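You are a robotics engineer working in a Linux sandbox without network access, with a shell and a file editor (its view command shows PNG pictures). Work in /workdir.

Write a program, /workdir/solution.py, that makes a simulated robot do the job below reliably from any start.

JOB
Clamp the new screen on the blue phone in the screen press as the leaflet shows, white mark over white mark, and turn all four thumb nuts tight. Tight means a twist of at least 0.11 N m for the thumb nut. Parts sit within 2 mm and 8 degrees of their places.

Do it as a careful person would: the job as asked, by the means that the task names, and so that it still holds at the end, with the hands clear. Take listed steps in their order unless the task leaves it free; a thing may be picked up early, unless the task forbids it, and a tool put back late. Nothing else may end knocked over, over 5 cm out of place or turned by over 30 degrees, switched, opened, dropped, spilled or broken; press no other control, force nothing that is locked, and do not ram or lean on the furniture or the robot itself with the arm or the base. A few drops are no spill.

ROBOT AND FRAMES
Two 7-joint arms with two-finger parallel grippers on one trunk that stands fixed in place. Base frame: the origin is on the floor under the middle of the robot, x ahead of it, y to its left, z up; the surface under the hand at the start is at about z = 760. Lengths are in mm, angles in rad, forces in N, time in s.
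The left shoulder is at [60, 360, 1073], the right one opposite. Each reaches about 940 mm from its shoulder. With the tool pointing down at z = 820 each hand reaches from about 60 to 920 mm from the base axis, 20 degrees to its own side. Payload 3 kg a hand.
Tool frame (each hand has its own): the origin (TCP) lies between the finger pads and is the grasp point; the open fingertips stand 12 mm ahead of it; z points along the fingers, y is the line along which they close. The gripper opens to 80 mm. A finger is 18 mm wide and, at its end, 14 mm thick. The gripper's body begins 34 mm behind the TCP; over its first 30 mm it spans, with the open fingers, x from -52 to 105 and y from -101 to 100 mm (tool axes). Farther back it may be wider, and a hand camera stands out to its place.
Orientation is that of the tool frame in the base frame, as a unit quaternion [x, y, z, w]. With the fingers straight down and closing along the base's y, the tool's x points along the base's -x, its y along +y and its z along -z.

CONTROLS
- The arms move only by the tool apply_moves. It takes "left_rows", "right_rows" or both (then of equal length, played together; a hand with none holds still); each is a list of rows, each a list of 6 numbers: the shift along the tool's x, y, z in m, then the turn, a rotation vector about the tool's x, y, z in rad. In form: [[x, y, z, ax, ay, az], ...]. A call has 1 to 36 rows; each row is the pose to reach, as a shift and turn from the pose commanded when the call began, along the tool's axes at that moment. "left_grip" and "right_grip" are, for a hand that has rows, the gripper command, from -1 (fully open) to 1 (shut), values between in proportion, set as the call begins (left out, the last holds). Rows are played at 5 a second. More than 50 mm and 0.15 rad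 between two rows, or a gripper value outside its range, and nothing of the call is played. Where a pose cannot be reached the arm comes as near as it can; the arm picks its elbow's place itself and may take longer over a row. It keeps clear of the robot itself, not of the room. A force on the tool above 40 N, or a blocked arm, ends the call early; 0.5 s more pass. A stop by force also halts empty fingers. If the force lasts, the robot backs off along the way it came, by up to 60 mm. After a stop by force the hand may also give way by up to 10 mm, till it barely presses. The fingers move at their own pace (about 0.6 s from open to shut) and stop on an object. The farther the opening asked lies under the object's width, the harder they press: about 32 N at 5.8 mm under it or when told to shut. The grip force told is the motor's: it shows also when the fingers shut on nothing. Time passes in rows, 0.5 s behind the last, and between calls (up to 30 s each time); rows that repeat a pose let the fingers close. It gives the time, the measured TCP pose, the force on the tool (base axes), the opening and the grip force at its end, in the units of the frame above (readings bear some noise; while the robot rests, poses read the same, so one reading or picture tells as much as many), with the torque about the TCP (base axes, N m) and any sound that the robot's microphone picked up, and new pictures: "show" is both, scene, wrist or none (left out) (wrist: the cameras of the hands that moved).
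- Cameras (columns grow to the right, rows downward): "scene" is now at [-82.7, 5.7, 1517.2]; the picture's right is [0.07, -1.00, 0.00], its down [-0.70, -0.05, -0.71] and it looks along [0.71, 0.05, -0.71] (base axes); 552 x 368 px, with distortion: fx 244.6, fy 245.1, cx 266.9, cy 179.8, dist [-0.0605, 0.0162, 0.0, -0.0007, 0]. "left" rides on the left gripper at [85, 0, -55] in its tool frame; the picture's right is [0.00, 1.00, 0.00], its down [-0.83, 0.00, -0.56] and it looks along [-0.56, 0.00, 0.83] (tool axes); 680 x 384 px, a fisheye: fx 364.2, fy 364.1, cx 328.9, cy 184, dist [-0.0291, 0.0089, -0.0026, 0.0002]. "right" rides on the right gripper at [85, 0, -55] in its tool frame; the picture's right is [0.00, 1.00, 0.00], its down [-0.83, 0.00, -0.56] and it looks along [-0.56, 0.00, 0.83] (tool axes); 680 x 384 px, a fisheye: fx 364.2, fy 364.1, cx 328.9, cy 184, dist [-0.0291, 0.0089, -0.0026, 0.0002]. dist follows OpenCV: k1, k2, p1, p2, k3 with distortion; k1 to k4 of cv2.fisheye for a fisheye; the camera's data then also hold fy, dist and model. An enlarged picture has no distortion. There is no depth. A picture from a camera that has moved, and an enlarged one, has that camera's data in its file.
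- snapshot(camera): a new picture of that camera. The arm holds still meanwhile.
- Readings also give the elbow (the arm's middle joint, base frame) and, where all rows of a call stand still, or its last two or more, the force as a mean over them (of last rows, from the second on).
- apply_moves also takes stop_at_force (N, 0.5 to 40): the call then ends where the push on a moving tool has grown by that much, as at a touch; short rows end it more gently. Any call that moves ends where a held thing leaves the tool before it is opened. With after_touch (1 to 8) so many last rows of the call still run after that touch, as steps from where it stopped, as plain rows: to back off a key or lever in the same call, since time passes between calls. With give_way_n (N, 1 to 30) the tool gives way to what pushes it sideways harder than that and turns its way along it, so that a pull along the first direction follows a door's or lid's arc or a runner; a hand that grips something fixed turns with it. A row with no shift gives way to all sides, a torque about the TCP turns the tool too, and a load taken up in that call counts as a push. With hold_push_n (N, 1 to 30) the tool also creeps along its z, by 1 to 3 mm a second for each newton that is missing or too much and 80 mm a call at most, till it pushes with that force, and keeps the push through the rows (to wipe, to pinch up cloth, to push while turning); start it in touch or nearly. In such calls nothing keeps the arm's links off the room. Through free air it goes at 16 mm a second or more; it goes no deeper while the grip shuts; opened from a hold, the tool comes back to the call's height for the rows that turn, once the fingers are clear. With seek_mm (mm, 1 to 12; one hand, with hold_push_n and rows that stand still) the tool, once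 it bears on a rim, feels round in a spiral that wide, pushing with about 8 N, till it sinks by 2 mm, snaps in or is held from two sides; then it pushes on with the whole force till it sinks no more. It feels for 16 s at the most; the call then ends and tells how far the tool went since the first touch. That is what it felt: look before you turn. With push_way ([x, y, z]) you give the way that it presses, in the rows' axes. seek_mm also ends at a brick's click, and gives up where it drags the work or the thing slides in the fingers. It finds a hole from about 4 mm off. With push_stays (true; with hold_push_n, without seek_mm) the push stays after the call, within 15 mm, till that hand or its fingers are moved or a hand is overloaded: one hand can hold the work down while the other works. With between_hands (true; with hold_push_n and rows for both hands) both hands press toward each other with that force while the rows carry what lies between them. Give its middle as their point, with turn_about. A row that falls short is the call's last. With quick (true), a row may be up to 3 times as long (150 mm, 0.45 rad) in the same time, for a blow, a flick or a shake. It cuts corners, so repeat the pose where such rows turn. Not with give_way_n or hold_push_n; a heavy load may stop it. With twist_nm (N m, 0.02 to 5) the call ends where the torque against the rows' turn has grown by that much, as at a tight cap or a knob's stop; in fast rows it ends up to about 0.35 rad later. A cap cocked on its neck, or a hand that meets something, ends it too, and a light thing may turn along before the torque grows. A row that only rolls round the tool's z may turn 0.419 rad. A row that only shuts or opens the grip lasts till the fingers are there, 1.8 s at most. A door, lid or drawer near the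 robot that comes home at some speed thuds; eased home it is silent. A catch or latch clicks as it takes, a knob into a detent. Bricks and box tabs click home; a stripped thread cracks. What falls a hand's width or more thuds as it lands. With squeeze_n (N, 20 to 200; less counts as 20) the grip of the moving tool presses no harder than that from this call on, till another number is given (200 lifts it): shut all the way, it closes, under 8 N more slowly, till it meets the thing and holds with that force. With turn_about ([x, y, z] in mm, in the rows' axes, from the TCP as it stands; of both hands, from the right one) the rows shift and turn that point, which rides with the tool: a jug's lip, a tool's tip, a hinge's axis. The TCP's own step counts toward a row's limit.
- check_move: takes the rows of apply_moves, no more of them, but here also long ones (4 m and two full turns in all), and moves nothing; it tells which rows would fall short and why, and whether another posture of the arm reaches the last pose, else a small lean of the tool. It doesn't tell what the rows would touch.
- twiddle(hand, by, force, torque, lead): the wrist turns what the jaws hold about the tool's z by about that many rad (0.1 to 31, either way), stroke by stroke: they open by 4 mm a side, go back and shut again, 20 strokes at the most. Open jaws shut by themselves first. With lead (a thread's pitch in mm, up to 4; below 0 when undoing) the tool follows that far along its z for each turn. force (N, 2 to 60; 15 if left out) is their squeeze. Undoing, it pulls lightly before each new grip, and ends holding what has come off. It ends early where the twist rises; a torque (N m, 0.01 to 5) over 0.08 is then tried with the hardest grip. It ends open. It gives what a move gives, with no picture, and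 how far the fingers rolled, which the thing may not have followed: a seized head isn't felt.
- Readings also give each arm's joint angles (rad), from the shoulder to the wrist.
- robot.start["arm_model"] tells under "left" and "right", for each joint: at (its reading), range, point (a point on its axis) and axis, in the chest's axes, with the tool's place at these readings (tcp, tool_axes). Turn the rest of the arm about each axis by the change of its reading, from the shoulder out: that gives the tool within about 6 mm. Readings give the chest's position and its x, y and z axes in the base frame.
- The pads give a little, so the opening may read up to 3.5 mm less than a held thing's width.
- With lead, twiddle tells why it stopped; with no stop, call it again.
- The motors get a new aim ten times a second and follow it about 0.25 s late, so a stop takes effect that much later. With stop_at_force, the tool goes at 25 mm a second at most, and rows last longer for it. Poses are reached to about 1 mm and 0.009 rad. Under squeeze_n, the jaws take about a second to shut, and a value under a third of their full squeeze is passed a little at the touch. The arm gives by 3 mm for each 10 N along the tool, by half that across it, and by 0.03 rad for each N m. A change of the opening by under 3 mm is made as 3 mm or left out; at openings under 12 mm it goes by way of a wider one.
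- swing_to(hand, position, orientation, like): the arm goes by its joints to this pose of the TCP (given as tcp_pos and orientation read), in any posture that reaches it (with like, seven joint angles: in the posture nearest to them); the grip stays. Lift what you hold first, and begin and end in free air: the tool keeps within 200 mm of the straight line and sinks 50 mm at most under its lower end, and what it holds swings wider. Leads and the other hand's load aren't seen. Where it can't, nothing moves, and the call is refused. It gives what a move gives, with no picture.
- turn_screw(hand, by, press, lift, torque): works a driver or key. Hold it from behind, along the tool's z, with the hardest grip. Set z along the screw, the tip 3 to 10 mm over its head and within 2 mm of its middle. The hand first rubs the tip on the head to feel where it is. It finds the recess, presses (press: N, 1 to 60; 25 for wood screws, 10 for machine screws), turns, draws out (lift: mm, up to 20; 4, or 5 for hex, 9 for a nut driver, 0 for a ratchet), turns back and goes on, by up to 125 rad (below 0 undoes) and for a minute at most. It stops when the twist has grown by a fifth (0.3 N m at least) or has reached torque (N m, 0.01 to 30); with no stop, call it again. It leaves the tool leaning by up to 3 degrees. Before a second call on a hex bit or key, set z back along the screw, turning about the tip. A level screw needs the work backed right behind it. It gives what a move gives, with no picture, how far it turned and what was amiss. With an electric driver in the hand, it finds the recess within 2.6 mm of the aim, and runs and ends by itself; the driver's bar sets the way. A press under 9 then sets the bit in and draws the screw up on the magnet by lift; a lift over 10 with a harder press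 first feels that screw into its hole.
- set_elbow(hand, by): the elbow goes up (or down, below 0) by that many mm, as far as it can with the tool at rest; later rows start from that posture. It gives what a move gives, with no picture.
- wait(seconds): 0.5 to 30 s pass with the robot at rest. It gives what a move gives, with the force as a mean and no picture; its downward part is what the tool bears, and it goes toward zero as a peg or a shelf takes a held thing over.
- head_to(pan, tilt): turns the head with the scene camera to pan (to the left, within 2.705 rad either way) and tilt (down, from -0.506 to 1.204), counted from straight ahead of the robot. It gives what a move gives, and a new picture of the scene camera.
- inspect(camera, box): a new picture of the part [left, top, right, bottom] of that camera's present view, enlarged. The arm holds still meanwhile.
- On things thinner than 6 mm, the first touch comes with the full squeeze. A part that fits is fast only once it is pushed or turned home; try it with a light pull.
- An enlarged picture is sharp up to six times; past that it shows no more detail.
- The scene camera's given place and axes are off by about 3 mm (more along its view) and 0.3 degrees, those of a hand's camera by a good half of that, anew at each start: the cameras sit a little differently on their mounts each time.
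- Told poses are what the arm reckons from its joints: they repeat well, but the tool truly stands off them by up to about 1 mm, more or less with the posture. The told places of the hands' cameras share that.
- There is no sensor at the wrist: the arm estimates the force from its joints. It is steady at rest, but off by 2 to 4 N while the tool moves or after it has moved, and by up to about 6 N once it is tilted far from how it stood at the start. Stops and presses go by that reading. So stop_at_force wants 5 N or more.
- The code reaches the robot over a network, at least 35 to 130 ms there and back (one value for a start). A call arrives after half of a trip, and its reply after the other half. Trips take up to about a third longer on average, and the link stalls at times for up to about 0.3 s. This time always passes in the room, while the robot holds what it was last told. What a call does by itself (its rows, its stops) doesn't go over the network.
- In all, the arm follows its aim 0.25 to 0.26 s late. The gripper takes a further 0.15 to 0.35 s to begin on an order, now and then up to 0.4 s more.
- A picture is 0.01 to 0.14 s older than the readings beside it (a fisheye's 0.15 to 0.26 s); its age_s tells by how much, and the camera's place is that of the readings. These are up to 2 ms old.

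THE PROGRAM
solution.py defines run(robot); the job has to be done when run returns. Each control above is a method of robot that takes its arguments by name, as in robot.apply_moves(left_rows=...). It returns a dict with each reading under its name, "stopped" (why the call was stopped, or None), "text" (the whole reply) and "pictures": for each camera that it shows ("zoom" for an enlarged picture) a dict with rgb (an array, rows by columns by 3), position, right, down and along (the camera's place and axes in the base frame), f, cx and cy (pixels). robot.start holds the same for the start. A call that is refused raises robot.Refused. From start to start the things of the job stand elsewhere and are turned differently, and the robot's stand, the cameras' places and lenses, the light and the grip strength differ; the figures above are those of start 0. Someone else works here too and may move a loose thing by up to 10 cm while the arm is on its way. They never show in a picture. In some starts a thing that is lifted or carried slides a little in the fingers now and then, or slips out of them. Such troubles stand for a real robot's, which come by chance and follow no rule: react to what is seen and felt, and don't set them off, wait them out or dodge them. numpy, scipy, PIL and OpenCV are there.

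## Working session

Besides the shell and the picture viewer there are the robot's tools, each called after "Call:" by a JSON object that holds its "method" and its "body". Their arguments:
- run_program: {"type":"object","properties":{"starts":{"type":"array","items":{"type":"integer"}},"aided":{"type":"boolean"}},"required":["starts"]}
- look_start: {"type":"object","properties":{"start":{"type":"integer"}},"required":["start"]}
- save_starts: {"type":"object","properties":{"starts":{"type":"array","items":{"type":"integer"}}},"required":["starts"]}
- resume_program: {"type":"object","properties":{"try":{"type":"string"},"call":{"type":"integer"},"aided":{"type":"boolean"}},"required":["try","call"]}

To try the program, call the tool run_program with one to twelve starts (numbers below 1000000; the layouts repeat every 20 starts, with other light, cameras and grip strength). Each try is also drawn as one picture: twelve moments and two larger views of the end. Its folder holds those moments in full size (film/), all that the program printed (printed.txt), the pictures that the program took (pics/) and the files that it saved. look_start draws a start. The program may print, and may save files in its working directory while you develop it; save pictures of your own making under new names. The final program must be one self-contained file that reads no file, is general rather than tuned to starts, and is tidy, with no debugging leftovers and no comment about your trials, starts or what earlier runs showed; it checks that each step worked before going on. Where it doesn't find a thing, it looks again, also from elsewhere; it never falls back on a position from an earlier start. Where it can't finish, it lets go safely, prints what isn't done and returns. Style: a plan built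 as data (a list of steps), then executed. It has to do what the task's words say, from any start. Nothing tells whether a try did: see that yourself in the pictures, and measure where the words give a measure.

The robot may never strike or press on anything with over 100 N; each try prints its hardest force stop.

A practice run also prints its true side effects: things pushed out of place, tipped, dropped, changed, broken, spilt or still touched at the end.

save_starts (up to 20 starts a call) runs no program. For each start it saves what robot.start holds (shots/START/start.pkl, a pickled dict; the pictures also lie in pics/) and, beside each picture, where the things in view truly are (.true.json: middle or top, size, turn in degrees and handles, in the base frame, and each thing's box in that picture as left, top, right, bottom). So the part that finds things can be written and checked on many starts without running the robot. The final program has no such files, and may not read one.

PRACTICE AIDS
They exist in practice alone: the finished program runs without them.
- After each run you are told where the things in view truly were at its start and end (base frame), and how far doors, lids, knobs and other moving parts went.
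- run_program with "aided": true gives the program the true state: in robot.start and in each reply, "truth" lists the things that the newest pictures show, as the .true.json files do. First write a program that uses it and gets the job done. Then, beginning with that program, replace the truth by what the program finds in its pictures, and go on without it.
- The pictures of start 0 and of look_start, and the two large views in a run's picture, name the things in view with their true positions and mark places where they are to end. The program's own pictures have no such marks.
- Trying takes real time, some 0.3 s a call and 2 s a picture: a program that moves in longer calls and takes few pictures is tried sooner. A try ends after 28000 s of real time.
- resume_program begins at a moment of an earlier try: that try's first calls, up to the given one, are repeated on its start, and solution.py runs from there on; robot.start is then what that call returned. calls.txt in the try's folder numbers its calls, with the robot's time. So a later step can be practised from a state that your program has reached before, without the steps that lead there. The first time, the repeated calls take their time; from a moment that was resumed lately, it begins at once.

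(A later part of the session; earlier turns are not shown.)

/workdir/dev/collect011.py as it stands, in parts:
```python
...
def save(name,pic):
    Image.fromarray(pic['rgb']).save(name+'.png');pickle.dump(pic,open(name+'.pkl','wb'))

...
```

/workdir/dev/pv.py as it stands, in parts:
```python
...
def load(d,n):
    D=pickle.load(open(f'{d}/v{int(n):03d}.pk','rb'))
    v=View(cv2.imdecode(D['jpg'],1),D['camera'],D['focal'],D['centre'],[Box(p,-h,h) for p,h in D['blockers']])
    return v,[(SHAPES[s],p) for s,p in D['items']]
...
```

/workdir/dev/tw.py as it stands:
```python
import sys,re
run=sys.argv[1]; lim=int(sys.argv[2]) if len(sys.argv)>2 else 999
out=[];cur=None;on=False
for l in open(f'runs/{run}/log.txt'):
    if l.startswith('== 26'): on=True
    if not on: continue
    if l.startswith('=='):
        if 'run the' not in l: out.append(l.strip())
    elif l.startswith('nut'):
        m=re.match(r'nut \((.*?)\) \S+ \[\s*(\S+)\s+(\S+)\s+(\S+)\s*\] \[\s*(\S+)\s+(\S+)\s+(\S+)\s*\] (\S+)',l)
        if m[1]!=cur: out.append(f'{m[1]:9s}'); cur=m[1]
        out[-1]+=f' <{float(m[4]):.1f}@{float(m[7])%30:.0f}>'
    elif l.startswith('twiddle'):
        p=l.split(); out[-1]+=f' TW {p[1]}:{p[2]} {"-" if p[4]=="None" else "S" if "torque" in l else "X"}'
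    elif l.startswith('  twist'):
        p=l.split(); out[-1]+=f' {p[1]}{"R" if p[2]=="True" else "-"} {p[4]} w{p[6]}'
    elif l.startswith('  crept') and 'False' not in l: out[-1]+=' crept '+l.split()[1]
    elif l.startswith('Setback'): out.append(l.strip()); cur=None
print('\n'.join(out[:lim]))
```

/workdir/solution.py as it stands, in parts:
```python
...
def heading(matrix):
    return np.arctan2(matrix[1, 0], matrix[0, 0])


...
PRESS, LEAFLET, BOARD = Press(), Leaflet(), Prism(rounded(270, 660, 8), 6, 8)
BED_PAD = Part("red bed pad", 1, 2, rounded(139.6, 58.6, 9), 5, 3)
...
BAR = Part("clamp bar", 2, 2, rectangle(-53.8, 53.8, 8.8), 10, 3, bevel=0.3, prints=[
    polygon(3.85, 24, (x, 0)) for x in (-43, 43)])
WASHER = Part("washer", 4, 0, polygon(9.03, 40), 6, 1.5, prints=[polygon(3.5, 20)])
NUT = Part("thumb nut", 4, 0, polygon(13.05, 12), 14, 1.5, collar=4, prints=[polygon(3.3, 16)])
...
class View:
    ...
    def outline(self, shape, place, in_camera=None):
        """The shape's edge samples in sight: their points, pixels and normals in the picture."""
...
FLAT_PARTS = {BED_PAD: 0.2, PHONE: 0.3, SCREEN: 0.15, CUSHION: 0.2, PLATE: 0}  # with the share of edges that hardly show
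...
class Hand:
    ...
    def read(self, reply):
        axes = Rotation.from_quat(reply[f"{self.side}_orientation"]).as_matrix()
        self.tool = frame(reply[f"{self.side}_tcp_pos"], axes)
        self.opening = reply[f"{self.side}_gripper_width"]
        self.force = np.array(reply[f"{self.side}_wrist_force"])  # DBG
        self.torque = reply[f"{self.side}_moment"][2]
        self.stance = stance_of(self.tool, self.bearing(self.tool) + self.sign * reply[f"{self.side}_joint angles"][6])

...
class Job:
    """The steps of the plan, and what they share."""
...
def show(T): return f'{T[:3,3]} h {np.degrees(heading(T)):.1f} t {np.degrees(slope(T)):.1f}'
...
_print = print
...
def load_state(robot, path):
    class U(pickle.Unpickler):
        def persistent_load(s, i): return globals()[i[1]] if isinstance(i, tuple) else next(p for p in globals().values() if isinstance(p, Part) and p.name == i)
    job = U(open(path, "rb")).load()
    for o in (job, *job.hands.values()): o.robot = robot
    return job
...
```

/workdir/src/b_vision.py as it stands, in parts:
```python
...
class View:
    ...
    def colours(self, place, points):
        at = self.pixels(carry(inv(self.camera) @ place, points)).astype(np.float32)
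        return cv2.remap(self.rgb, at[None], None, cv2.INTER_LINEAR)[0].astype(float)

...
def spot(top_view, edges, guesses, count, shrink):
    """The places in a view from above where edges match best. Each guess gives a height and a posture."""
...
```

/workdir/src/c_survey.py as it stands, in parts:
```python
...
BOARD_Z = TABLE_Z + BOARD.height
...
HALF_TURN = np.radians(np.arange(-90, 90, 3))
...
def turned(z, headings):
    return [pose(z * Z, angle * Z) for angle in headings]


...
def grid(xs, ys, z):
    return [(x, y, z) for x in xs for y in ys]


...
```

```bash
cd /workdir && sed -i 's/^out=\[\];/skip=int(sys.argv[3]) if len(sys.argv)>3 else 0\nout=[];/; s/out\[:lim\]/out[skip:lim]/; s/ w{p\[6\]}//' dev/tw.py && for s in 57 51 58; do echo "## $s"; python3 dev/tw.py 039_start$s 44 4; done
```

```text
## 57
43, 40    <60.4@5> TW 10.7:4.171 S
-43, -40  <59.9@6> TW 10.7:5.288 S
43, -40   <60.3@4> TW 10.7:9.146 S
-43, 40   <60.2@4> TW 10.7:7.662 S
== 34 tighten the nuts crosswise call 618 clock 1548.6
43, 40    <59.6@15> 11.8R 0.21 <59.6@9> 51.2- 0.18 <59.6@8> 37.0R 0.25 <59.6@9>
-43, -40  <59.2@11> 5.4R 0.3 <59.3@9> 4.5R 0.28 <59.3@9>
43, -40   <59.4@22> 5.0R 0.24 <59.5@21>
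-43, 40   <58.9@5> 6.7R 0.22 <59.1@4>
43, 40    <59.7@8>
-43, -40  <59.3@9>
43, -40   <59.4@22>
-43, 40   <59.1@4>
== 35 try each nut once more call 732 clock 1683.1
43, 40    <59.7@9> 6.5R 0.29 <59.6@8>
-43, -40  <59.2@9> 5.6R 0.34 <59.2@9>
43, -40   <59.4@22> 4.2R 0.32 <59.5@22>
-43, 40   <59.0@4> 5.2R 0.26 <59.0@5>
43, 40    <59.7@9>
-43, -40  <59.1@9>
43, -40   <59.5@22>
-43, 40   <59.1@4>
## 51
43, 40    <61.0@24> TW 10.7:7.819 S
-43, -40  <60.1@24> TW 10.7:3.683 S
43, -40   <60.5@29> TW 10.7:3.857 S
-43, 40   <60.5@12> TW 10.7:6.912 S
== 34 tighten the nuts crosswise call 585 clock 1343.4
43, 40    <60.9@27> 51.6- 0.12 <60.8@0> 29.0R 0.08 <60.7@0> 6.2R 0.12 <60.7@29> 36.8R 0.05 <60.6@29>
-43, -40  <59.7@21> 51.7- 0.02 <59.6@6> 16.4R 0.05 <59.5@19> 24.0R -0.01 <59.6@22> 51.7- -0.02 <59.7@17>
43, -40   <59.8@18> 4.5R 0.25 <59.8@10> 5.3R 0.3 <59.8@23> 51.8- 0.2 <60.0@22>
-43, 40   <61.2@2> 51.6- -0.03 <61.1@8> 51.5- -0.01 <60.9@18> 51.5- -0.03 <60.8@28> 51.6- 0.03 <60.6@2>
43, 40    <60.7@17> 6.3R 0.07 <60.8@14> 51.4- 0.04 <60.5@29> 51.6- 0.26 <60.5@8> 51.2R -0.01 <60.3@18>
-43, -40  <60.2@2> 51.6- 0.09 <60.1@10> 51.7- 0.04 <60.0@18> 51.7- 0.1 <59.9@26> 32.2R 0.02 <59.7@25>
43, -40   <60.5@26> crept 4.6 24.7R 0.01 <60.3@11> 51.6- 0.01 <60.2@22> 15.9R 0.02 <60.1@8> 51.7- 0.0 <60.1@21>
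-43, 40   <60.6@14> 7.2R 0.04 <60.7@6> 15.0R 0.05 <60.6@18> 40.0R 0.06 <60.5@12> 13.4R 0.01 <60.5@4>
43, 40    <60.4@17> 29.7R 0.23 <60.3@9> 7.6R 0.09 <60.3@7> 7.4R 0.14 <60.4@5> 5.9R 0.24 <60.3@5>
-43, -40  <59.8@27> 27.6R 0.01 <59.7@1> 49.5R 0.07 <59.6@18> 22.5R 0.14 <59.5@2> 12.0R 0.4 <59.5@29>
43, -40   <60.1@21> 51.8- 0.0 <60.0@0> 34.6R 0.08 <59.9@22> 16.6R 0.15 <59.8@17> 17.6R 0.35 <59.9@10>
-43, 40   <60.6@23> 10.3R -0.01 <60.5@14> 51.6- 0.12 <60.4@16> 51.5- 0.04 <60.2@24> 9.9R 0.04 <60.2@14>
43, 40    <60.4@15> crept 10.1 4.5R 0.08 <60.4@13> 4.6R 0.22 <60.4@12>
-43, -40  <59.5@29> 6.2R 0.46 <59.5@29>
43, -40   <59.8@10> 5.0R 0.51 <59.8@10>
-43, 40   <60.1@14> 16.1R 0.1 <60.1@2> 21.7R 0.05 <60.1@17> 51.3- -0.02 <60.0@1> 33.2R 0.03 <59.8@28>
43, 40    <60.3@12>
-43, -40  <59.5@29>
43, -40   <59.8@10>
-43, 40   <59.9@28> 51.4- 0.08 <59.8@13> 7.6R 0.13 <59.8@7> 7.5R 0.12 <59.7@4> 8.2R 0.04 <59.6@1>
43, 40    <60.4@13> crept 1.6 4.5R 0.28 <60.4@11> 7.5R 0.17 <60.3@9> 7.1R 0.15 <60.3@7> 7.0R 0.17 <60.4@7>
-43, -40  <59.5@29>
43, -40   <59.8@11>
-43, 40   <59.8@2> 32.9R 0.46 <59.6@7> 5.9R 0.39 <59.6@7>
43, 40    <60.3@7> 7.1R 0.23 <60.3@6>
-43, -40  <59.5@28>
43, -40   <59.9@10>
-43, 40   <59.6@7>
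43, 40    <60.4@6>
-43, -40  <59.4@29>
43, -40   <59.8@11> crept 1.3 5.6R 0.44 <59.8@10>
-43, 40   <59.6@8>
43, 40    <60.4@6>
-43, -40  <59.4@29>
43, -40   <59.9@9>
## 58
43, -40   <61.4@14> TW 5.0:5.027 -
-43, 40   <61.1@5> TW 5.0:3.299 X
Setback: a thumb nut could not be turned: it turns too hard, or the strokes slip, at about 0.24 N m.
-43, 40   <60.6@29> TW 1.7:0.785 S
43, 40    <60.7@4> TW 10.7:4.154 S
-43, -40  <60.5@8> TW 10.7:7.051 S
43, -40   <60.5@22> TW 10.7:3.77 S
-43, 40   <60.3@15> TW 11.6:5.114 S
== 34 tighten the nuts crosswise call 643 clock 1504.5
43, 40    <60.2@13> 8.3R 0.27 <60.3@9> 4.5R 0.3 <60.2@9>
-43, -40  <59.9@21> 4.8R 0.13 <59.9@18> 8.2R 0.08 <60.0@9> 9.1R 0.09 <59.9@9> 9.1R 0.05 <59.8@6>
43, -40   <59.8@0> 4.6R 0.24 <59.8@0>
-43, 40   <60.1@2> 15.1R 0.08 <60.0@16> 7.7R 0.06 <60.0@14> 7.9R 0.13 <60.0@12> 9.2R 0.12 <60.0@9>
43, 40    <60.1@10>
-43, -40  <59.8@5> 8.1R 0.07 <59.9@2> 10.9R 0.09 <59.7@28> 15.6R 0.09 <59.9@18> 8.2R 0.06 <59.8@17>
43, -40   <59.8@1>
-43, 40   <60.0@11> 6.6R 0.08 <60.0@7> 17.6R 0.09 <60.0@26> 8.6R 0.12 <60.0@23> 8.8R 0.11 <60.0@20>
43, 40    <60.3@11> crept 2.2 6.1R 0.27 <60.2@9> 51.8- 0.33 <60.2@9>
-43, -40  <59.8@18> 10.2R 0.07 <59.8@11> 9.6R 0.07 <59.9@6> 13.9R 0.12 <59.9@28> 9.8R 0.11 <59.8@25>
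43, -40   <59.8@1>
-43, 40   <60.0@21> 6.1R 0.07 <60.0@19> 8.0R 0.1 <59.9@17> 7.3R 0.05 <59.9@16> 8.3R 0.08 <60.0@13>
43, 40    <60.2@10>
-43, -40  <59.7@26> 7.8R 0.11 <59.7@22> 11.6R 0.09 <59.8@18> 9.4R 0.08 <59.7@13> 6.9R 0.08 <59.7@10>
43, -40   <59.9@0>
-43, 40   <59.9@13> 10.0R 0.06 <60.0@8> 7.8R 0.11 <59.9@6> 7.9R 0.1 <59.9@4> 8.2R 0.06 <59.9@1>
43, 40    <60.1@10> crept 1.2 5.7R 0.24 <60.2@9>
-43, -40  <59.7@12> 8.4R 0.12 <59.6@8> 8.7R 0.1 <59.6@5> 7.5R 0.15 <59.8@3> 12.6R 0.11 <59.7@27>
43, -40   <59.8@2> crept 1.7 5.4R 0.36 <59.8@1>
-43, 40   <59.9@1> 8.3R 0.06 <60.0@28> 9.6R 0.12 <59.8@25> 9.0R 0.11 <59.8@21> 8.7R 0.07 <59.8@18>
43, 40    <60.1@9>
-43, -40  <59.7@26> 7.0R 0.09 <59.6@25> 11.3R 0.11 <59.8@21> 8.7R 0.14 <59.6@18> 8.5R 0.14 <59.6@21>
43, -40   <59.8@30>
-43, 40   <59.9@19> 8.6R 0.12 <59.9@16> 9.3R 0.09 <59.8@12> 9.5R 0.11 <59.8@8> 41.1R 0.13 <59.7@4>
43, 40    <60.1@9>
-43, -40  <59.5@18> 14.7R 0.08 <59.6@5> 9.0R 0.04 <59.6@2> 17.6R 0.1 <59.6@22> 8.7R 0.12 <59.6@20>
43, -40   <59.8@1>
-43, 40   <59.7@4> 7.8R 0.16 <59.7@1> 9.8R 0.15 <59.7@27> 8.9R 0.11 <59.8@24> 7.6R 0.12 <59.7@22>
43, 40    <60.1@9>
-43, -40  <59.6@19> 8.3R 0.05 <59.6@16> 9.9R 0.13 <59.5@12> 7.4R 0.12 <59.6@11> 7.5R 0.29 <59.5@9>
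43, -40   <59.7@29> crept -2.0 4.2R 0.36 <59.9@29>
```

```bash
cd /workdir && n=$(grep -n "twist_nm" runs/039_start60/replies.txt | sed -n 6p | cut -d: -f1); sed -n "$((n-8)),$((n+12))p" runs/039_start60/replies.txt | cut -c1-260; for s in 50 51 52 53 54 55 57 58 60 61; do echo -n "$s: "; grep "^calibrate left" runs/039_start$s/log.txt | sed 's/.*\] \[\(.*\)\] h.*/\1/' | tr '\n' ' '; grep -c "^  twist" runs/039_start$s/log.txt | tr '\n' ' '; grep twist_nm runs/039_start$s/replies.txt | grep -o "left_rows\|right_rows" | sort | uniq -c | tr '\n' ' '; grep "^  twist" runs/039_start$s/log.txt | awk '{print $5}' | sort -n | tail -5 | tr '\n' ' '; echo; done
```

```text
690 apply_moves {'left_rows': (2, array([ -0.,   0., -50.,   0.,   0.,  -0.]))} 1447.7 [673.6   0.1 896.4] [ 0.5  0.3 -0.4] 34.6 [ 0.31  0.71  0.28  1.51 -0.22  0.95 -0.49] 
691 apply_moves {'left_rows': (3, array([-0.17, -0.17, -0.58, -0.  ,  0.  , -0.35])), 'left_grip': 0.12249999999999994} 1448.9 [673.4  -0.7 897.2] [ 1.2 -1.  -0.6] 34.6 [ 0.36  0.7   0.22  1.51 -0.17  0.95 -0.17] 
692 wait {'seconds': 0.5} 1450.0 
693 inspect {'camera': 'left', 'box': [234, 0, 645, 335]} None 
694 apply_moves {'left_rows': (2, array([-0.04,  0.15, 31.17, -0.  ,  0.  ,  0.25]))} 1451.2 [673.4  -0.5 865.4] [ 0.4  1.  -1.7] 34.6 [ 0.33  0.76  0.25  1.51 -0.22  0.9  -0.39] 
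695 apply_moves {'left_rows': (7, array([-0.,  0., 20.,  0.,  0.,  0.])), 'stop_at_force': 6} 1453.2 [674.1   0.1 845.7] [ 0.5  0.2 -0.9] 34.6 [ 0.34  0.79  0.24  1.51 -0.23  0.87 -0.39] 
696 apply_moves {'left_rows': (2, array([-0.,  0.,  0.,  0.,  0.,  0.])), 'squeeze_n': 30, 'left_grip': 1.0} 1454.5 [673.8  -0.1 845.6] [ 0.1  0.4 -0.4] 23.7 [ 0.34  0.79  0.24  1.51 -0.23  0.87 -0.39] 
697 wait {'seconds': 0.5} 1455.6 
698 apply_moves {'left_rows': (31, array([ 0. ,  0. ,  0. , -0. ,  0. ,  0.9])), 'twist_nm': 0.25} 1463.9 [673.7  -0.1 845.6] [-0.1  2.4  1. ] 23.7 [ 0.21  0.82  0.4   1.5  -0.38  0.9  -1.21] 
699 wait {'seconds': 0.5} 1465.0 
700 apply_moves {'left_rows': (2, array([ 0.,  0.,  0., -0.,  0.,  0.])), 'squeeze_n': 20, 'left_grip': 0.12249999999999994} 1466.4 [673.7  -0.1 845.5] [ 0.5  1.3 -0.2] 34.6 [ 0.21  0.82  0.4   1.5  -0.38  0.9  -1.21] 
701 wait {'seconds': 0.5} 1467.4 
702 apply_moves {'left_rows': (2, array([  0.,   0., -50.,  -0.,  -0.,  -0.]))} 1468.4 [673.6   0.4 895.5] [-0.1  1.  -1.1] 34.6 [ 0.19  0.74  0.43  1.51 -0.35  0.97 -1.22] 
703 apply_moves {'left_rows': (9, array([-0.09, -0.02, -1.01,  0.  , -0.  , -1.14])), 'left_grip': 0.12249999999999994} 1470.7 [673.9  -0.8 897.2] [ 0.8  1.  -0.6] 34.6 [ 0.35  0.7   0.22  1.51 -0.18  0.94 -0.17] 
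704 wait {'seconds': 0.5} 1471.8 
705 inspect {'camera': 'left', 'box': [233, 0, 644, 334]} None 
706 apply_moves {'left_rows': (3, array([ 0.3 , -0.21, 31.17,  0.  ,  0.  ,  0.35]))} 1473.2 [673.1  -0.7 865.2] [-0.4  1.9 -0.4] 34.6 [ 0.31  0.76  0.28  1.51 -0.24  0.91 -0.49] 
707 apply_moves {'left_rows': (7, array([ 0.,  0., 20.,  0.,  0.,  0.])), 'stop_at_force': 6} 1475.2 [673.   -0.2 845.3] [ 0.4  1.5 -1.1] 34.6 [ 0.31  0.79  0.27  1.51 -0.25  0.88 -0.48] 
708 apply_moves {'left_rows': (2, array([0., 0., 0., 0., 0., 0.])), 'squeeze_n': 30, 'left_grip': 1.0} 1476.5 [673.2   0.  845.4] [ 3.1  1.  -1.3] 23.7 [ 0.31  0.79  0.27  1.51 -0.25  0.88 -0.48] 
709 wait {'seconds': 0.5} 1477.6 
710 apply_moves {'left_rows': (30, array([ 0. ,  0. ,  0. , -0. ,  0. ,  0.9])), 'twist_nm': 0.25} 1485.7 [673.5   0.1 845.4] [0.5 1.  0.3] 23.7 [ 0.19  0.83  0.43  1.5  -0.4   0.9  -1.31] 
50: 517.23 -59.48 766.   146      26 left_rows     120 right_rows 0.37 0.37 0.38 0.38 0.39 
51: 617.11  -9.94 766.   73      73 left_rows 0.44 0.45 0.46 0.46 0.51 
52: 616.11  39.87 766.   167     167 left_rows 0.45 0.47 0.48 0.49 0.57 
53: 566.73 -58.85 766.   137      52 left_rows      85 right_rows 0.4 0.4 0.41 0.43 0.49 
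54: 667.4   -9.63 766.   8       4 left_rows       4 right_rows 0.34 0.35 0.38 0.39 0.4 
55: 617.39 140.11 766.   36      36 left_rows 0.37 0.4 0.49 0.49 0.55 
57: 617.13  -9.85 766.   11      11 right_rows 0.28 0.29 0.3 0.32 0.34 
58: 617.62  89.8  766.   77      77 left_rows 0.36 0.36 0.36 0.41 0.46 
60: 717.03  40.07 766.   718     719 left_rows 0.33 0.33 0.33 0.33 0.35 
61: 617.65  90.33 766.   215     215 left_rows 0.48 0.48 0.49 0.5 0.52 
```

```bash
cd /workdir && head -5 runs/039_start56/log.txt | cut -c1-220; grep -A14 "^== 8" runs/039_start59/log.txt | cut -c1-170 | head -5;  grep -A12 "^== 9" runs/039_start59/log.txt | cut -c1-170; head -3 runs/039_start59/log.txt | cut -c1-250; cat > /tmp/t1.py <<'EOF'
import sys,os
os.chdir('/tmp'); src=open('/workdir/solution.py').read(); exec(src)
for run,n in (('039_start56',3),('024_start36',3),('039_start59',9),('039_start54',3),('039_start60',3)):
    try: job=load_state(None,f'/workdir/runs/{run}/state{n:02d}.pk')
    except Exception as e: _print(run,e); continue
    s=job.scene
    _print(run,'board',show(s.board),'leaflet',show(s.leaflet),'press',show(s.press))
    _print('  ',[(t.part.name[-5:],t.place[:3,3].round().tolist()) for t in s.loose if t.part in (BAR,BED_PAD)])
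EOF
python3 /tmp/t1.py
```

```text
== 0 survey the bench call 0 clock 0.0 
survey 0.58 0.94 ['plate', 'd pad', 'n pad', 'phone', 'creen', 'p bar', 'p bar', 'b nut', 'b nut', 'b nut', 'b nut', 'asher', 'asher', 'asher', 'asher'] 
== 1 calibrate the right camera call 9 clock 5.5 
calibrate right 0.93 [-1.63 -0.62 -0.15] [-1.25 -5.73 -0.93] [666.9   90.23 766.  ] h -0.0 t 0.1 
== 2 calibrate the left camera call 18 clock 30.1 
== 8 lay the right bar call 165 clock 212.9 
look1 clamp bar right 0.98 [ 687.96 -303.32  766.13] h -82.2 t 3.6 #28
look2 0.55 [ 687.55 -303.96  767.56] h -82.6 t 2.4 #29
Setback: the clamp bar is not where it was.
scan clamp bar 0.75 [ 627.08 -338.24  761.08] h 72.0 t 3.1 True #30
== 9 lay the left bar call 202 clock 267.6 
survey 0.78 0.73 ['b nut', 'b nut', 'b nut', 'b nut', 'asher', 'asher', 'asher', 'asher'] 
scan clamp bar 0.91 [668.36   0.59 811.53] h 0.1 t 0.4 False #39
scan clamp bar 0.71 [700.24 131.01 811.04] h 76.0 t 37.9 True #40
scan clamp bar 0.69 [694.41 103.85 819.24] h 94.7 t 36.6 False #41
scan clamp bar 0.54 [757.1  -57.74 776.56] h 67.9 t 30.3 False #42
scan clamp bar 0.46 [780.74 -76.62 789.25] h 170.4 t 13.3 False 
scan clamp bar 0.42 [793.08 -47.98 813.52] h 61.3 t 34.2 False 
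scan clamp bar 0.36 [616.35  40.26 788.06] h 103.8 t 31.1 False 
look1 clamp bar left 0.72 [701.57 142.86 811.22] h 81.0 t 40.3 #43
dragged [-11.31  11.31] [-11.31  11.31] [-1.1  0.1  1.5] 
look1 clamp bar left 0.69 [699.67 157.1  810.9 ] h 83.5 t 38.6 #44
dragged [5.66 5.66] [5.66 5.66] [-1.7 -1.3  1.2] 
== 0 survey the bench call 0 clock 0.0 
survey 0.85 0.89 ['plate', 'd pad', 'n pad', 'phone', 'creen', 'p bar', 'b nut', 'b nut', 'b nut', 'b nut', 'asher', 'asher', 'asher', 'asher'] 
== 1 calibrate the right camera call 9 clock 5.4 
039_start56 board [608.13  87.95 760.  ] h 0.1 t 0.0 leaflet [745.59 130.01 764.99] h 0.3 t 0.0 press [667.41  91.15 766.  ] h 0.2 t 0.0
   [('d pad', [691.0, 286.0, 770.0]), ('p bar', [530.0, -220.0, 766.0]), ('p bar', [685.0, 413.0, 766.0])]
024_start36 board [606.92  90.84 760.  ] h -0.2 t 0.0 leaflet [750.96 130.3  765.02] h -0.2 t 0.0 press [667.27  90.35 766.  ] h -0.1 t 0.0
   [('d pad', [695.0, 286.0, 772.0]), ('p bar', [695.0, 416.0, 766.0]), ('p bar', [527.0, -217.0, 766.0])]
039_start59 board [605.82  39.69 760.  ] h 0.2 t 0.0 leaflet [749.36  80.1  765.03] h 0.1 t 0.0 press [666.82  39.71 766.  ] h -0.1 t 0.0
   []
039_start54 board [607.42  -9.18 760.  ] h -0.1 t 0.0 leaflet [751.31  30.43 765.03] h -0.1 t 0.0 press [667.4   -9.63 766.  ] h 0.1 t 0.0
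   [('d pad', [694.0, 186.0, 773.0]), ('p bar', [661.0, -318.0, 766.0]), ('p bar', [621.0, 331.0, 766.0])]
039_start60 board [656.78  40.42 760.  ] h -0.0 t 0.0 leaflet [800.91  80.36 765.02] h -0.0 t 0.0 press [717.03  40.07 766.  ] h 0.0 t 0.0
   [('d pad', [744.0, 236.0, 772.0]), ('p bar', [715.0, -294.0, 766.0]), ('p bar', [687.0, 376.0, 766.0])]
```

View /workdir/runs/039_start59/film.png

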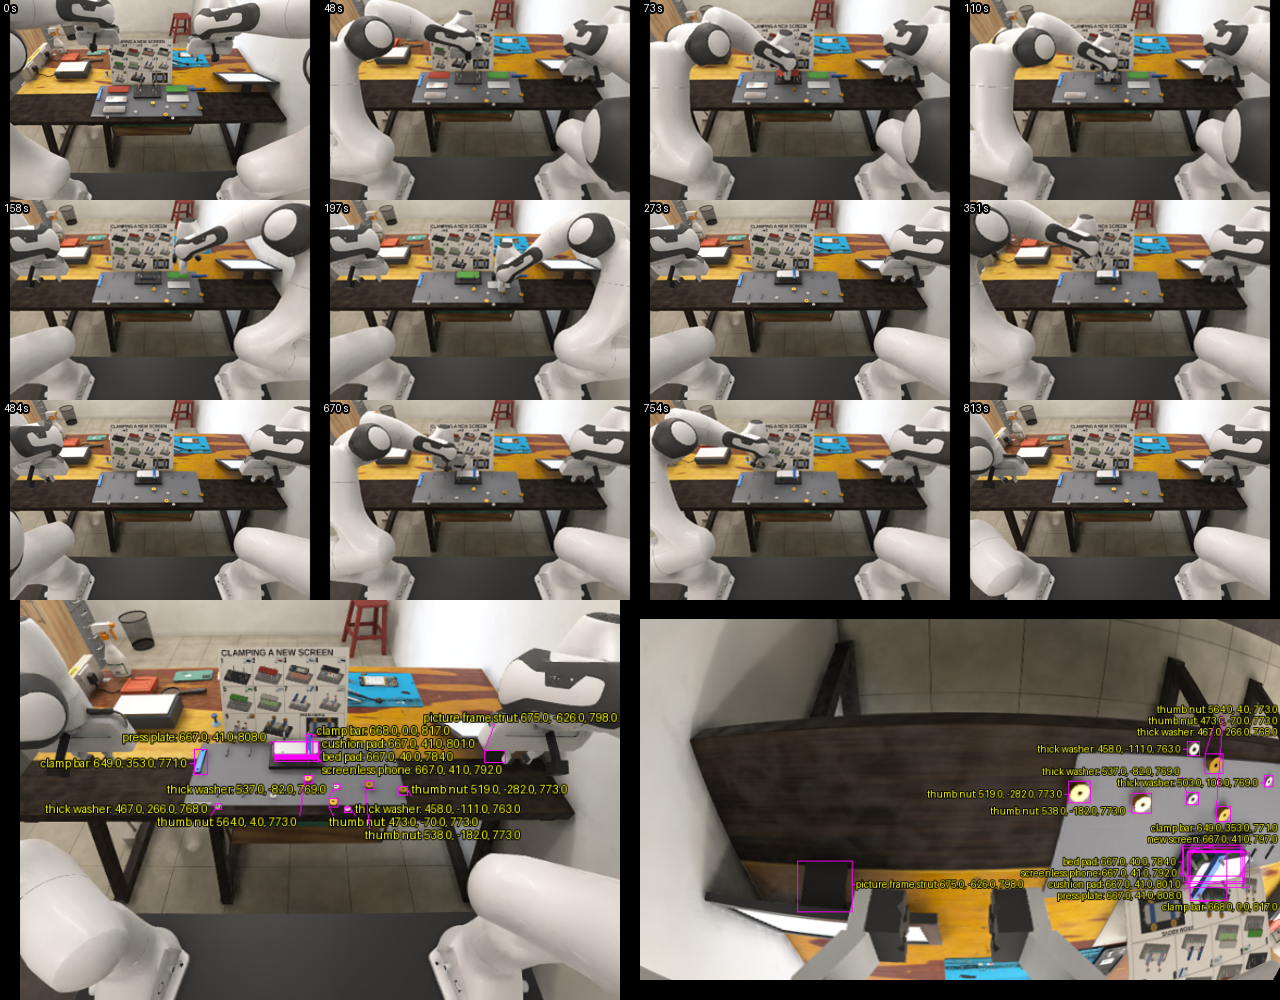

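```bash
cd /workdir && ls dev; ls runs/039_start59/pics | head -24; ls runs/039_start59/pics | wc -l; cat runs/039_start59/pics/$(ls runs/039_start59/pics | grep zoom.json | head -1) | head -c 600; nproc
```

```text
bad.py
cal0.py
cal1.py
cal2.py
cal3.py
collect011.py
crop.py
dbg.py
ed.py
fix.pk
fix2.pk
lib.py
lint.py
nuts.py
nuts2.py
pv.py
raw.py
s1.py
s2.py
s3.py
s5.py
s6.py
src_v1
src_v2
sum.py
t1.py
t2.py
t3.py
t4.py
t5.py
t6.py
t7.py
t8.py
t9.py
tops.py
tw.py
v0.py
x1.py
x2.py
x3.py
x4.py
x_bare.py
x_corner.py
x_curve.py
x_firm.py
x_lib.py
x_lock.py
x_noise.py
x_push.py
x_rub.py
x_track.py
x_twist.py
x_wig.py
000_left.json
000_left.png
000_right.json
000_right.png
000_scene.json
000_scene.png
003_scene.json
003_scene.png
004_zoom.json
004_zoom.png
005_zoom.json
005_zoom.png
006_zoom.json
006_zoom.png
007_zoom.json
007_zoom.png
008_zoom.json
008_zoom.png
009_zoom.json
009_zoom.png
013_zoom.json
013_zoom.png
017_zoom.json
017_zoom.png
220
{"position": [-88.5, -0.1, 1508.1], "right": [-0.0016, -1.0, 0.0], "down": [-0.7834, 0.0012, -0.6216], "along": [0.6216, -0.001, -0.7834], "f": 971.3, "cx": -159.4, "cy": 50.5, "age_s": 0.034}2
```

```bash
cd /workdir && cat > dev/sv.py <<'EOF'
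import sys,os,glob,json,pickle
os.chdir('/tmp'); exec(open('/workdir/solution.py').read())
def pic(f):
    d=json.load(open(f)); d['rgb']=np.array(Image.open(f[:-4]+'png').convert('RGB')); return d
class R:
    def __init__(s,run):
        fs=sorted(glob.glob(f'/workdir/runs/{run}/pics/*.json'),key=lambda f:int(os.path.basename(f).split('_')[0]))
        s.scene=[f for f in fs if 'scene' in f][1]; s.z=[f for f in fs if 'zoom' in f][:6]
    def head_to(s,**k): return {'pictures':{'scene':pic(s.scene)}}
    def inspect(s,**k): return {'pictures':{'zoom':pic(s.z.pop(0))}}
def runs():
    d={}
    for r in sorted(glob.glob('/workdir/runs/*')):
        n=os.path.basename(r)
        if int(n[:3]) in (24,26,33,36,39) or int(n[:3])>39:
            if os.path.exists(r+'/state00.pk'): d[int(n.split('start')[1])]=n
    return [d[k] for k in sorted(d)]
def survey(run):
    job=Job.__new__(Job); job.robot=R(run); job.out=set(); job.scene=None
    keep={}
    global find_things,dbg
    f=find_things
    def g(top,scene): keep['top']=top; return f(top,scene)
    find_things=g; d=dbg; dbg=lambda *a,**k: keep.update(msg=a)
    job.survey(); find_things=f; dbg=d
    return job.scene,keep['top'],keep['msg']
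def draw(top,items,name,sc=1.2):
    im=cv2.resize(top.rgb,None,fx=sc,fy=sc,interpolation=cv2.INTER_CUBIC)
    for s,p in items:
        for x,y in top.outline(s,p)[1]: cv2.circle(im,(int((x+.5)*sc),int((y+.5)*sc)),1,(255,0,0),-1)
    Image.fromarray(im).save(name)
if __name__=='__main__':
  for run in (sys.argv[1:] or runs()):
    t=time.time(); s,top,msg=survey(run)
    c=Counter(t.part for t in s.loose)
    _print(run,msg[1:3],'board',(s.board-s.press)[:2,3].round(1),round(np.degrees(heading(s.board)),1),'leaflet',(s.leaflet-s.press)[:2,3].round(1),round(np.degrees(heading(s.leaflet)),1),{p.name:c[p] for p in (*FLAT_PARTS,BAR,NUT,WASHER) if c[p]!=p.count},round(time.time()-t,1),flush=True)
    if sys.argv[1:]: draw(top,[(BOARD,s.board),(LEAFLET,s.leaflet),(PRESS,s.press)]+[(t.part,t.place) for t in s.loose],f'/workdir/pics/{run}.png')
EOF
python3 dev/sv.py 039_start56 039_start59
```

```text
039_start56 (0.58, 0.94) board [-58.8  -2.3] 0.1 leaflet [78.7 39.8] 0.3 {} 10.0
039_start59 (0.85, 0.89) board [-60.8  -0.1] 0.2 leaflet [82.7 40.3] 0.1 {'clamp bar': 1} 10.2
```

View /workdir/pics/039_start56.png

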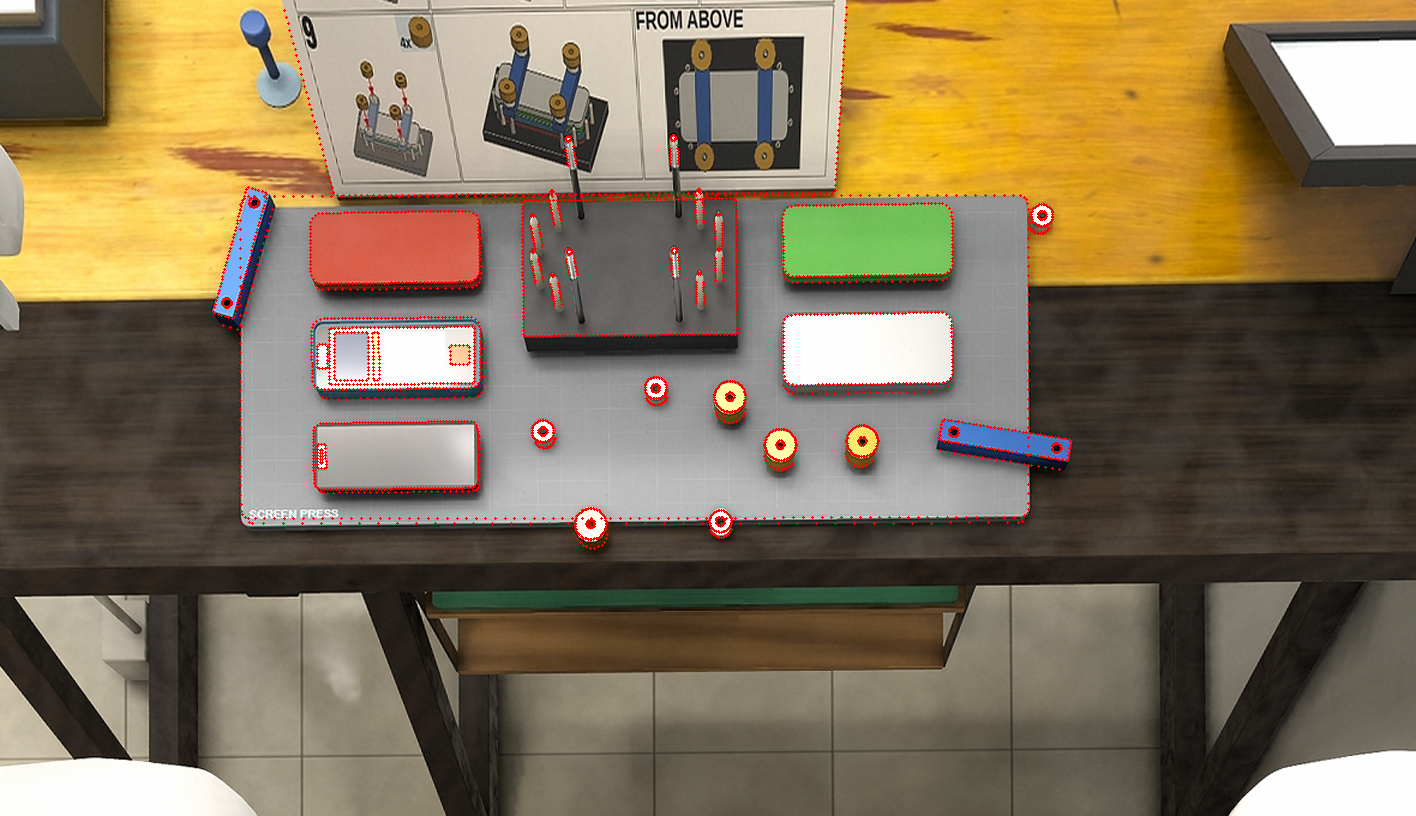

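```bash
cd /workdir && cat > /tmp/t2.py <<'EOF'
__name__='x'
exec(open('/workdir/dev/sv.py').read())
s,top,msg=survey('039_start59')
grey = np.median(top.colours(s.board, grid(np.linspace(-120, 120, 13), np.linspace(-310, 310, 31), 6)), 0)
_print(grey)
along = grid(np.linspace(-30, 30, 9), (-4, 0, 4), BAR.height)
for place,sup in spot(top, BAR.top, turned(BOARD_Z, HALF_TURN), 40, 1.5):
    c=np.median(top.colours(place, along), 0); r,g,b=c/grey
    if b/r>1.3: _print(show(place),round(sup,2),c,round(b/r,2))
Image.fromarray(cv2.resize(top.rgb[130:380,180:380],None,fx=3,fy=3,interpolation=cv2.INTER_CUBIC)).save('/workdir/pics/a.png')
EOF
python3 /tmp/t2.py
```

```text
[167. 168. 166.]
[647.73 357.34 766.  ] h 0.0 t 0.0 0.95 [181. 239. 254.] 1.41
[ 687.91 -297.33  766.  ] h -87.0 t 0.0 0.71 [ 75. 128. 210.] 2.82
[396.28 171.35 766.  ] h -90.0 t 0.0 0.57 [43. 80. 57.] 1.33
[ 396.28 -153.    766.  ] h -90.0 t 0.0 0.56 [45. 83. 59.] 1.32
[806.94 -69.68 766.  ] h -3.0 t 0.0 0.54 [ 62.  84. 126.] 2.04
[396.28 160.94 766.  ] h -90.0 t 0.0 0.54 [42. 78. 56.] 1.34
[ 396.28 -123.25  766.  ] h -90.0 t 0.0 0.54 [47. 89. 63.] 1.35
[638.81 355.85 766.  ] h 6.0 t 0.0 0.54 [181. 241. 254.] 1.41
[396.28 152.01 766.  ] h -90.0 t 0.0 0.53 [42. 77. 56.] 1.34
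[396.28 189.21 766.  ] h -90.0 t 0.0 0.53 [43. 80. 57.] 1.33
[396.28  67.2  766.  ] h -90.0 t 0.0 0.53 [39. 75. 53.] 1.37
[396.28  74.64 766.  ] h -90.0 t 0.0 0.53 [39. 75. 53.] 1.37
[396.28  40.42 766.  ] h -90.0 t 0.0 0.53 [39. 76. 54.] 1.39
[ 396.28 -115.81  766.  ] h -90.0 t 0.0 0.53 [47. 89. 63.] 1.35
[396.28  21.08 766.  ] h -90.0 t 0.0 0.53 [39. 75. 53.] 1.37
[396.28 107.37 766.  ] h -90.0 t 0.0 0.53 [40. 77. 55.] 1.38
[631.37 357.34 766.  ] h 0.0 t 0.0 0.53 [182. 241. 254.] 1.4
[394.79  13.64 766.  ] h -90.0 t 0.0 0.53 [39. 74. 52.] 1.34
[396.28 126.72 766.  ] h -90.0 t 0.0 0.53 [41. 77. 55.] 1.35
[394.79  82.08 766.  ] h -90.0 t 0.0 0.53 [38. 75. 52.] 1.38
[394.79  91.01 766.  ] h -90.0 t 0.0 0.53 [38. 75. 53.] 1.4
```

View /workdir/pics/a.png

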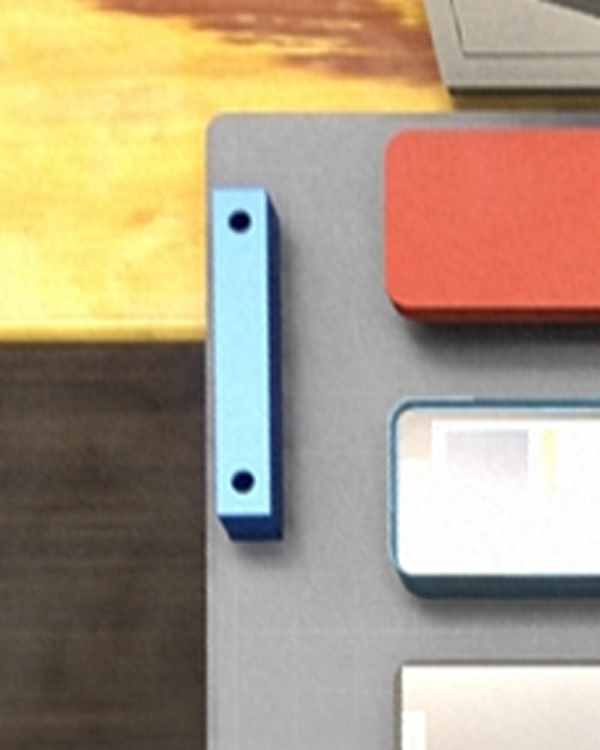

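```bash
cd /workdir && for r in runs/02[46]_* runs/03[3469]_*; do grep -E "^(scan.*True|look1|Setback|gripped)" $r/log.txt | grep -A1 "^scan" | grep -v "^--" | sed 's/ #.*//; s/\[.*\]//' | tr '\n' '|' | sed "s/|scan/\nscan/g" | sed "s/^/$(basename $r) /" | cut -c1-150; echo; done | grep -v "^$" | head -70; echo; cat runs/02[46]_*/log.txt runs/03[3469]_*/log.txt | grep "^look1" | sed 's/ #.*//; s/\[.*\]//' | awk '$NF>13' | grep -v "clamp bar left 0.[67]" | cut -d' ' -f3- | tr '\n' ';' | cut -c1-2500
```

```text
026_start32 scan new screen 0.84  h 90.3 t 20.2 True|look1 new screen left 0.89  h 90.0 t 0.5
026_start32 scan new screen 0.85  h 89.3 t 2.3 True|look1 new screen left 0.9  h 88.8 t 4.3|
026_start40 scan blue phone 0.93  h 90.4 t 0.4 True|look1 blue phone left 0.85  h 90.4 t 0.2|
026_start41 scan red bed pad 0.85  h 91.0 t 0.8 True|look1 red bed pad left 0.9  h 91.0 t 0.3|
026_start43 scan clamp bar 1.0  h 167.3 t 0.2 True|look1 clamp bar left 1.0  h 167.3 t 0.2|
026_start45 scan washer 0.88  h -0.0 t 1.4 True|look1 washer left 1.0  h -0.0 t 0.8|
026_start48 scan new screen 0.76  h 90.0 t 6.1 True|look1 new screen left 0.88  h 90.6 t 9.4
026_start48 scan new screen 0.83  h 89.5 t 2.0 True|look1 new screen left 0.97  h 89.0 t 0.7
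026_start48 scan washer 0.82  h 0.0 t 41.2 True|look1 washer right 0.28  h 0.1 t 7.8
026_start48 scan washer 0.74  h 0.1 t 54.3 True|look1 washer right 0.77  h 0.1 t 62.3|
033_start21 scan blue phone 0.9  h 93.0 t 0.4 True|look1 blue phone left 0.9  h 93.0 t 0.1
033_start21 scan blue phone 0.9  h 90.3 t 16.5 True|look1 blue phone left 0.95  h 90.3 t 16.5|
033_start23 scan red bed pad 0.87  h 85.3 t 33.3 True|look1 red bed pad left 0.98  h 85.4 t 33.2|
033_start25 scan red bed pad 0.84  h 90.1 t 1.2 True|look1 red bed pad left 0.9  h 90.2 t 0.3|
034_start22 scan blue phone 0.88  h 89.8 t 0.7 True|look1 blue phone left 0.94  h 89.9 t 0.2|
036_start20 scan blue phone 0.88  h 86.9 t 0.5 True|look1 blue phone left 0.91  h 87.1 t 0.1|
036_start30 scan blue phone 0.95  h 89.2 t 0.7 True|look1 blue phone left 0.88  h 89.4 t 0.3|
039_start51 scan clamp bar 0.94  h 7.2 t 0.5 True|look1 clamp bar right 0.99  h 6.9 t 1.0|
039_start57 scan press plate 0.84  h 89.9 t 0.7 True|look1 press plate right 0.93  h 89.8 t 0.3
039_start57 scan press plate 0.86  h 86.7 t 0.6 True|look1 press plate right 0.93  h 86.6 t 0.2
039_start57 scan thumb nut 0.98  h -1.7 t 0.2 True|look1 thumb nut right 1.0  h -1.8 t 0.2|
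039_start58 scan thumb nut 0.96  h -11.6 t 1.0 True|look1 thumb nut left 1.0  h -12.0 t 0.4|
039_start59 scan clamp bar 0.75  h 72.0 t 3.1 True|look1 clamp bar right 0.99  h 71.9 t 2.4
039_start59 scan clamp bar 0.71  h 76.0 t 37.9 True|look1 clamp bar left 0.72  h 81.0 t 40.3
039_start59 scan clamp bar 0.67  h 78.8 t 29.2 True|look1 clamp bar left 0.39  h 81.3 t 28.8
039_start59 scan clamp bar 0.71  h 78.9 t 33.3 True|look1 clamp bar left 0.55  h 81.7 t 35.2
039_start59 scan clamp bar 0.65  h 84.7 t 38.8 True|look1 clamp bar left 0.69  h 87.0 t 39.2
039_start59 scan clamp bar 0.69  h 98.3 t 35.9 True|look1 clamp bar left 0.56  h 96.3 t 37.3|

nut right 1.0  h -10.3 t 31.5;nut right 1.0  h 4.7 t 36.0;bar left 0.97  h 8.4 t 14.3;left 0.96  h -1.6 t 24.6;nut left 1.0  h -10.5 t 35.8;left 0.96  h -2.2 t 34.5;left 0.99  h -0.0 t 36.9;nut right 0.99  h 13.6 t 30.4;left 0.97  h 0.0 t 36.1;bar left 0.99  h 5.2 t 20.0;left 0.92  h 0.0 t 31.8;left 0.97  h -0.0 t 23.0;nut left 1.0  h -10.0 t 31.9;left 0.96  h -0.1 t 34.8;nut left 1.0  h 10.4 t 35.0;nut right 1.0  h 7.1 t 34.9;nut left 0.96  h -13.9 t 34.8;right 0.35  h -0.2 t 37.0;right 0.77  h 0.1 t 62.3;right 0.99  h -1.8 t 29.5;right 1.0  h -2.0 t 29.4;right 1.0  h -4.0 t 29.4;phone left 0.95  h 90.3 t 16.5;bed pad left 0.98  h 85.4 t 33.2;nut right 0.99  h -10.4 t 31.5;nut right 1.0  h 4.4 t 30.8;nut right 0.99  h 14.2 t 30.5;right 1.0  h 0.0 t 21.1;bar left 0.91  h 9.8 t 14.8;left 0.97  h 0.0 t 25.6;nut left 1.0  h -9.8 t 36.0;left 0.96  h -0.0 t 33.4;bar left 0.39  h 81.3 t 28.8;bar left 0.2  h 74.2 t 19.3;bar left 0.55  h 81.7 t 35.2;bar left 0.56  h 96.3 t 37.3;bar left 1.0  h 4.9 t 19.8;
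```

```bash
cd /workdir && for s in 50 51 52 53 54 55 57 58 59 60 61; do echo "$s: $(sed -n '/^== 4 /,/^== 6 /p' runs/039_start$s/log.txt | grep -E '^(check|centre)' | sed 's/ #.*//' | tr -s ' ' | tr '\n' '|')"; done; for s in 50 51 52 53 54 55 57 58 60 61; do echo "$s: $(grep '^  twist' runs/039_start$s/log.txt | awk '{print $7}' | sort -n | uniq -c | awk '{printf "%s×%s ",$2,$1}')"; done; ls runs/039_start50 | grep -v "^v[0-9]\|^state"
```

```text
50: check 0.94 [ 0.05 -0.24 0.58] [-0. -0. 0.] 0.6|check 0.77 [1.21 0.42 0.4 ] [ 1.4 -0.9 0.2] 2.04|
51: check 0.95 [-0.26 0.39 0.98] [0.1 0. 0. ] 1.07|check 0.9 [ 0.31 -0.5 0.1 ] [-1.2 -0.5 -0.4] 1.24|
52: check 0.95 [-0.21 0.14 0.48] [ 0.1 -0. 0.1] 0.57|check 0.97 [-0.73 -0.46 0.59] [ 0.3 -0.1 0. ] 0.83|
53: check 0.97 [ 0.14 -0.04 0.92] [-0. -0.2 0. ] 1.14|check 0.78 [ 0.66 -0.33 1.14] [-0.7 -0.1 0.1] 1.62|
54: check 0.94 [-0.17 0.35 1.05] [-0.1 0. 0. ] 1.12|check 0.88 [0.27 0.51 0.09] [ 0.5 -0.3 0. ] 0.68|
55: check 0.95 [-0.34 -0.08 1.34] [-0.2 0.1 0. ] 1.55|check 0.86 [0.41 0.24 0.23] [ 0.2 -0.3 0. ] 0.66|
57: check 0.94 [ 0.23 -0.41 1.08] [-0. 0.1 0. ] 1.18|check 0.64 [1.14 0.37 0.27] [ 0.5 -0.2 -0.1] 0.74|
58: check 0.95 [-0.32 0. 0.72] [-0.1 0.1 -0. ] 0.87|check 0.81 [0.56 0.8 0.91] [ 1.1 -0.8 -0.2] 2.33|
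59: check 0.95 [ 0.51 -0.34 0.73] [-0. -0. 0.] 0.8|check 0.79 [0.32 0.26 0.44] [ 0.1 -0.5 -0.1] 1.03|
60: check 0.95 [-0.2 0.33 0.98] [ 0. -0. -0.] 1.01|check 0.96 [0.27 0.52 0.16] [ 1.4 -0. -0.3] 0.85|
61: check 0.93 [-0.08 -0.28 0.92] [-0. 0. 0.2] 0.96|check 0.79 [1.03 0.07 1.22] [ 0.3 -0.9 0.1] 2.37|
50: 23.3×5 23.4×11 23.5×3 23.6×71 23.8×5 23.9×17 24.0×8 24.1×2 24.2×3 24.3×1 24.4×2 24.5×1 24.6×2 24.8×1 24.9×3 25.0×3 25.1×6 25.2×2 
51: 23.5×48 23.6×8 23.8×8 23.9×2 24.0×4 24.4×1 24.5×1 24.8×1 
52: 23.3×1 23.5×97 23.7×25 23.9×24 24.1×3 24.4×4 24.6×3 24.8×3 25.0×3 25.2×4 
53: 23.2×5 23.5×112 23.8×10 24.1×1 24.4×1 24.6×2 24.9×2 25.2×4 
54: 23.8×2 24.0×3 24.2×1 24.5×1 24.8×1 
55: 23.4×21 23.8×6 24.2×2 24.6×4 25.0×3 
57: 23.8×3 24.1×4 24.4×2 24.6×1 24.9×1 
58: 23.6×61 23.8×5 23.9×2 24.1×1 24.5×4 24.7×2 24.8×2 
60: 23.5×95 23.7×131 23.9×75 24.1×162 24.4×62 24.6×52 24.8×37 25.0×34 25.2×70 
61: 23.5×6 23.6×116 23.8×44 23.9×9 24.0×9 24.1×2 24.2×7 24.4×4 24.5×1 24.6×7 24.7×1 24.8×3 25.0×2 25.1×3 25.2×1 
calls.txt
film
film.png
log.txt
pics
printed.txt
replies.txt
solution.py
```

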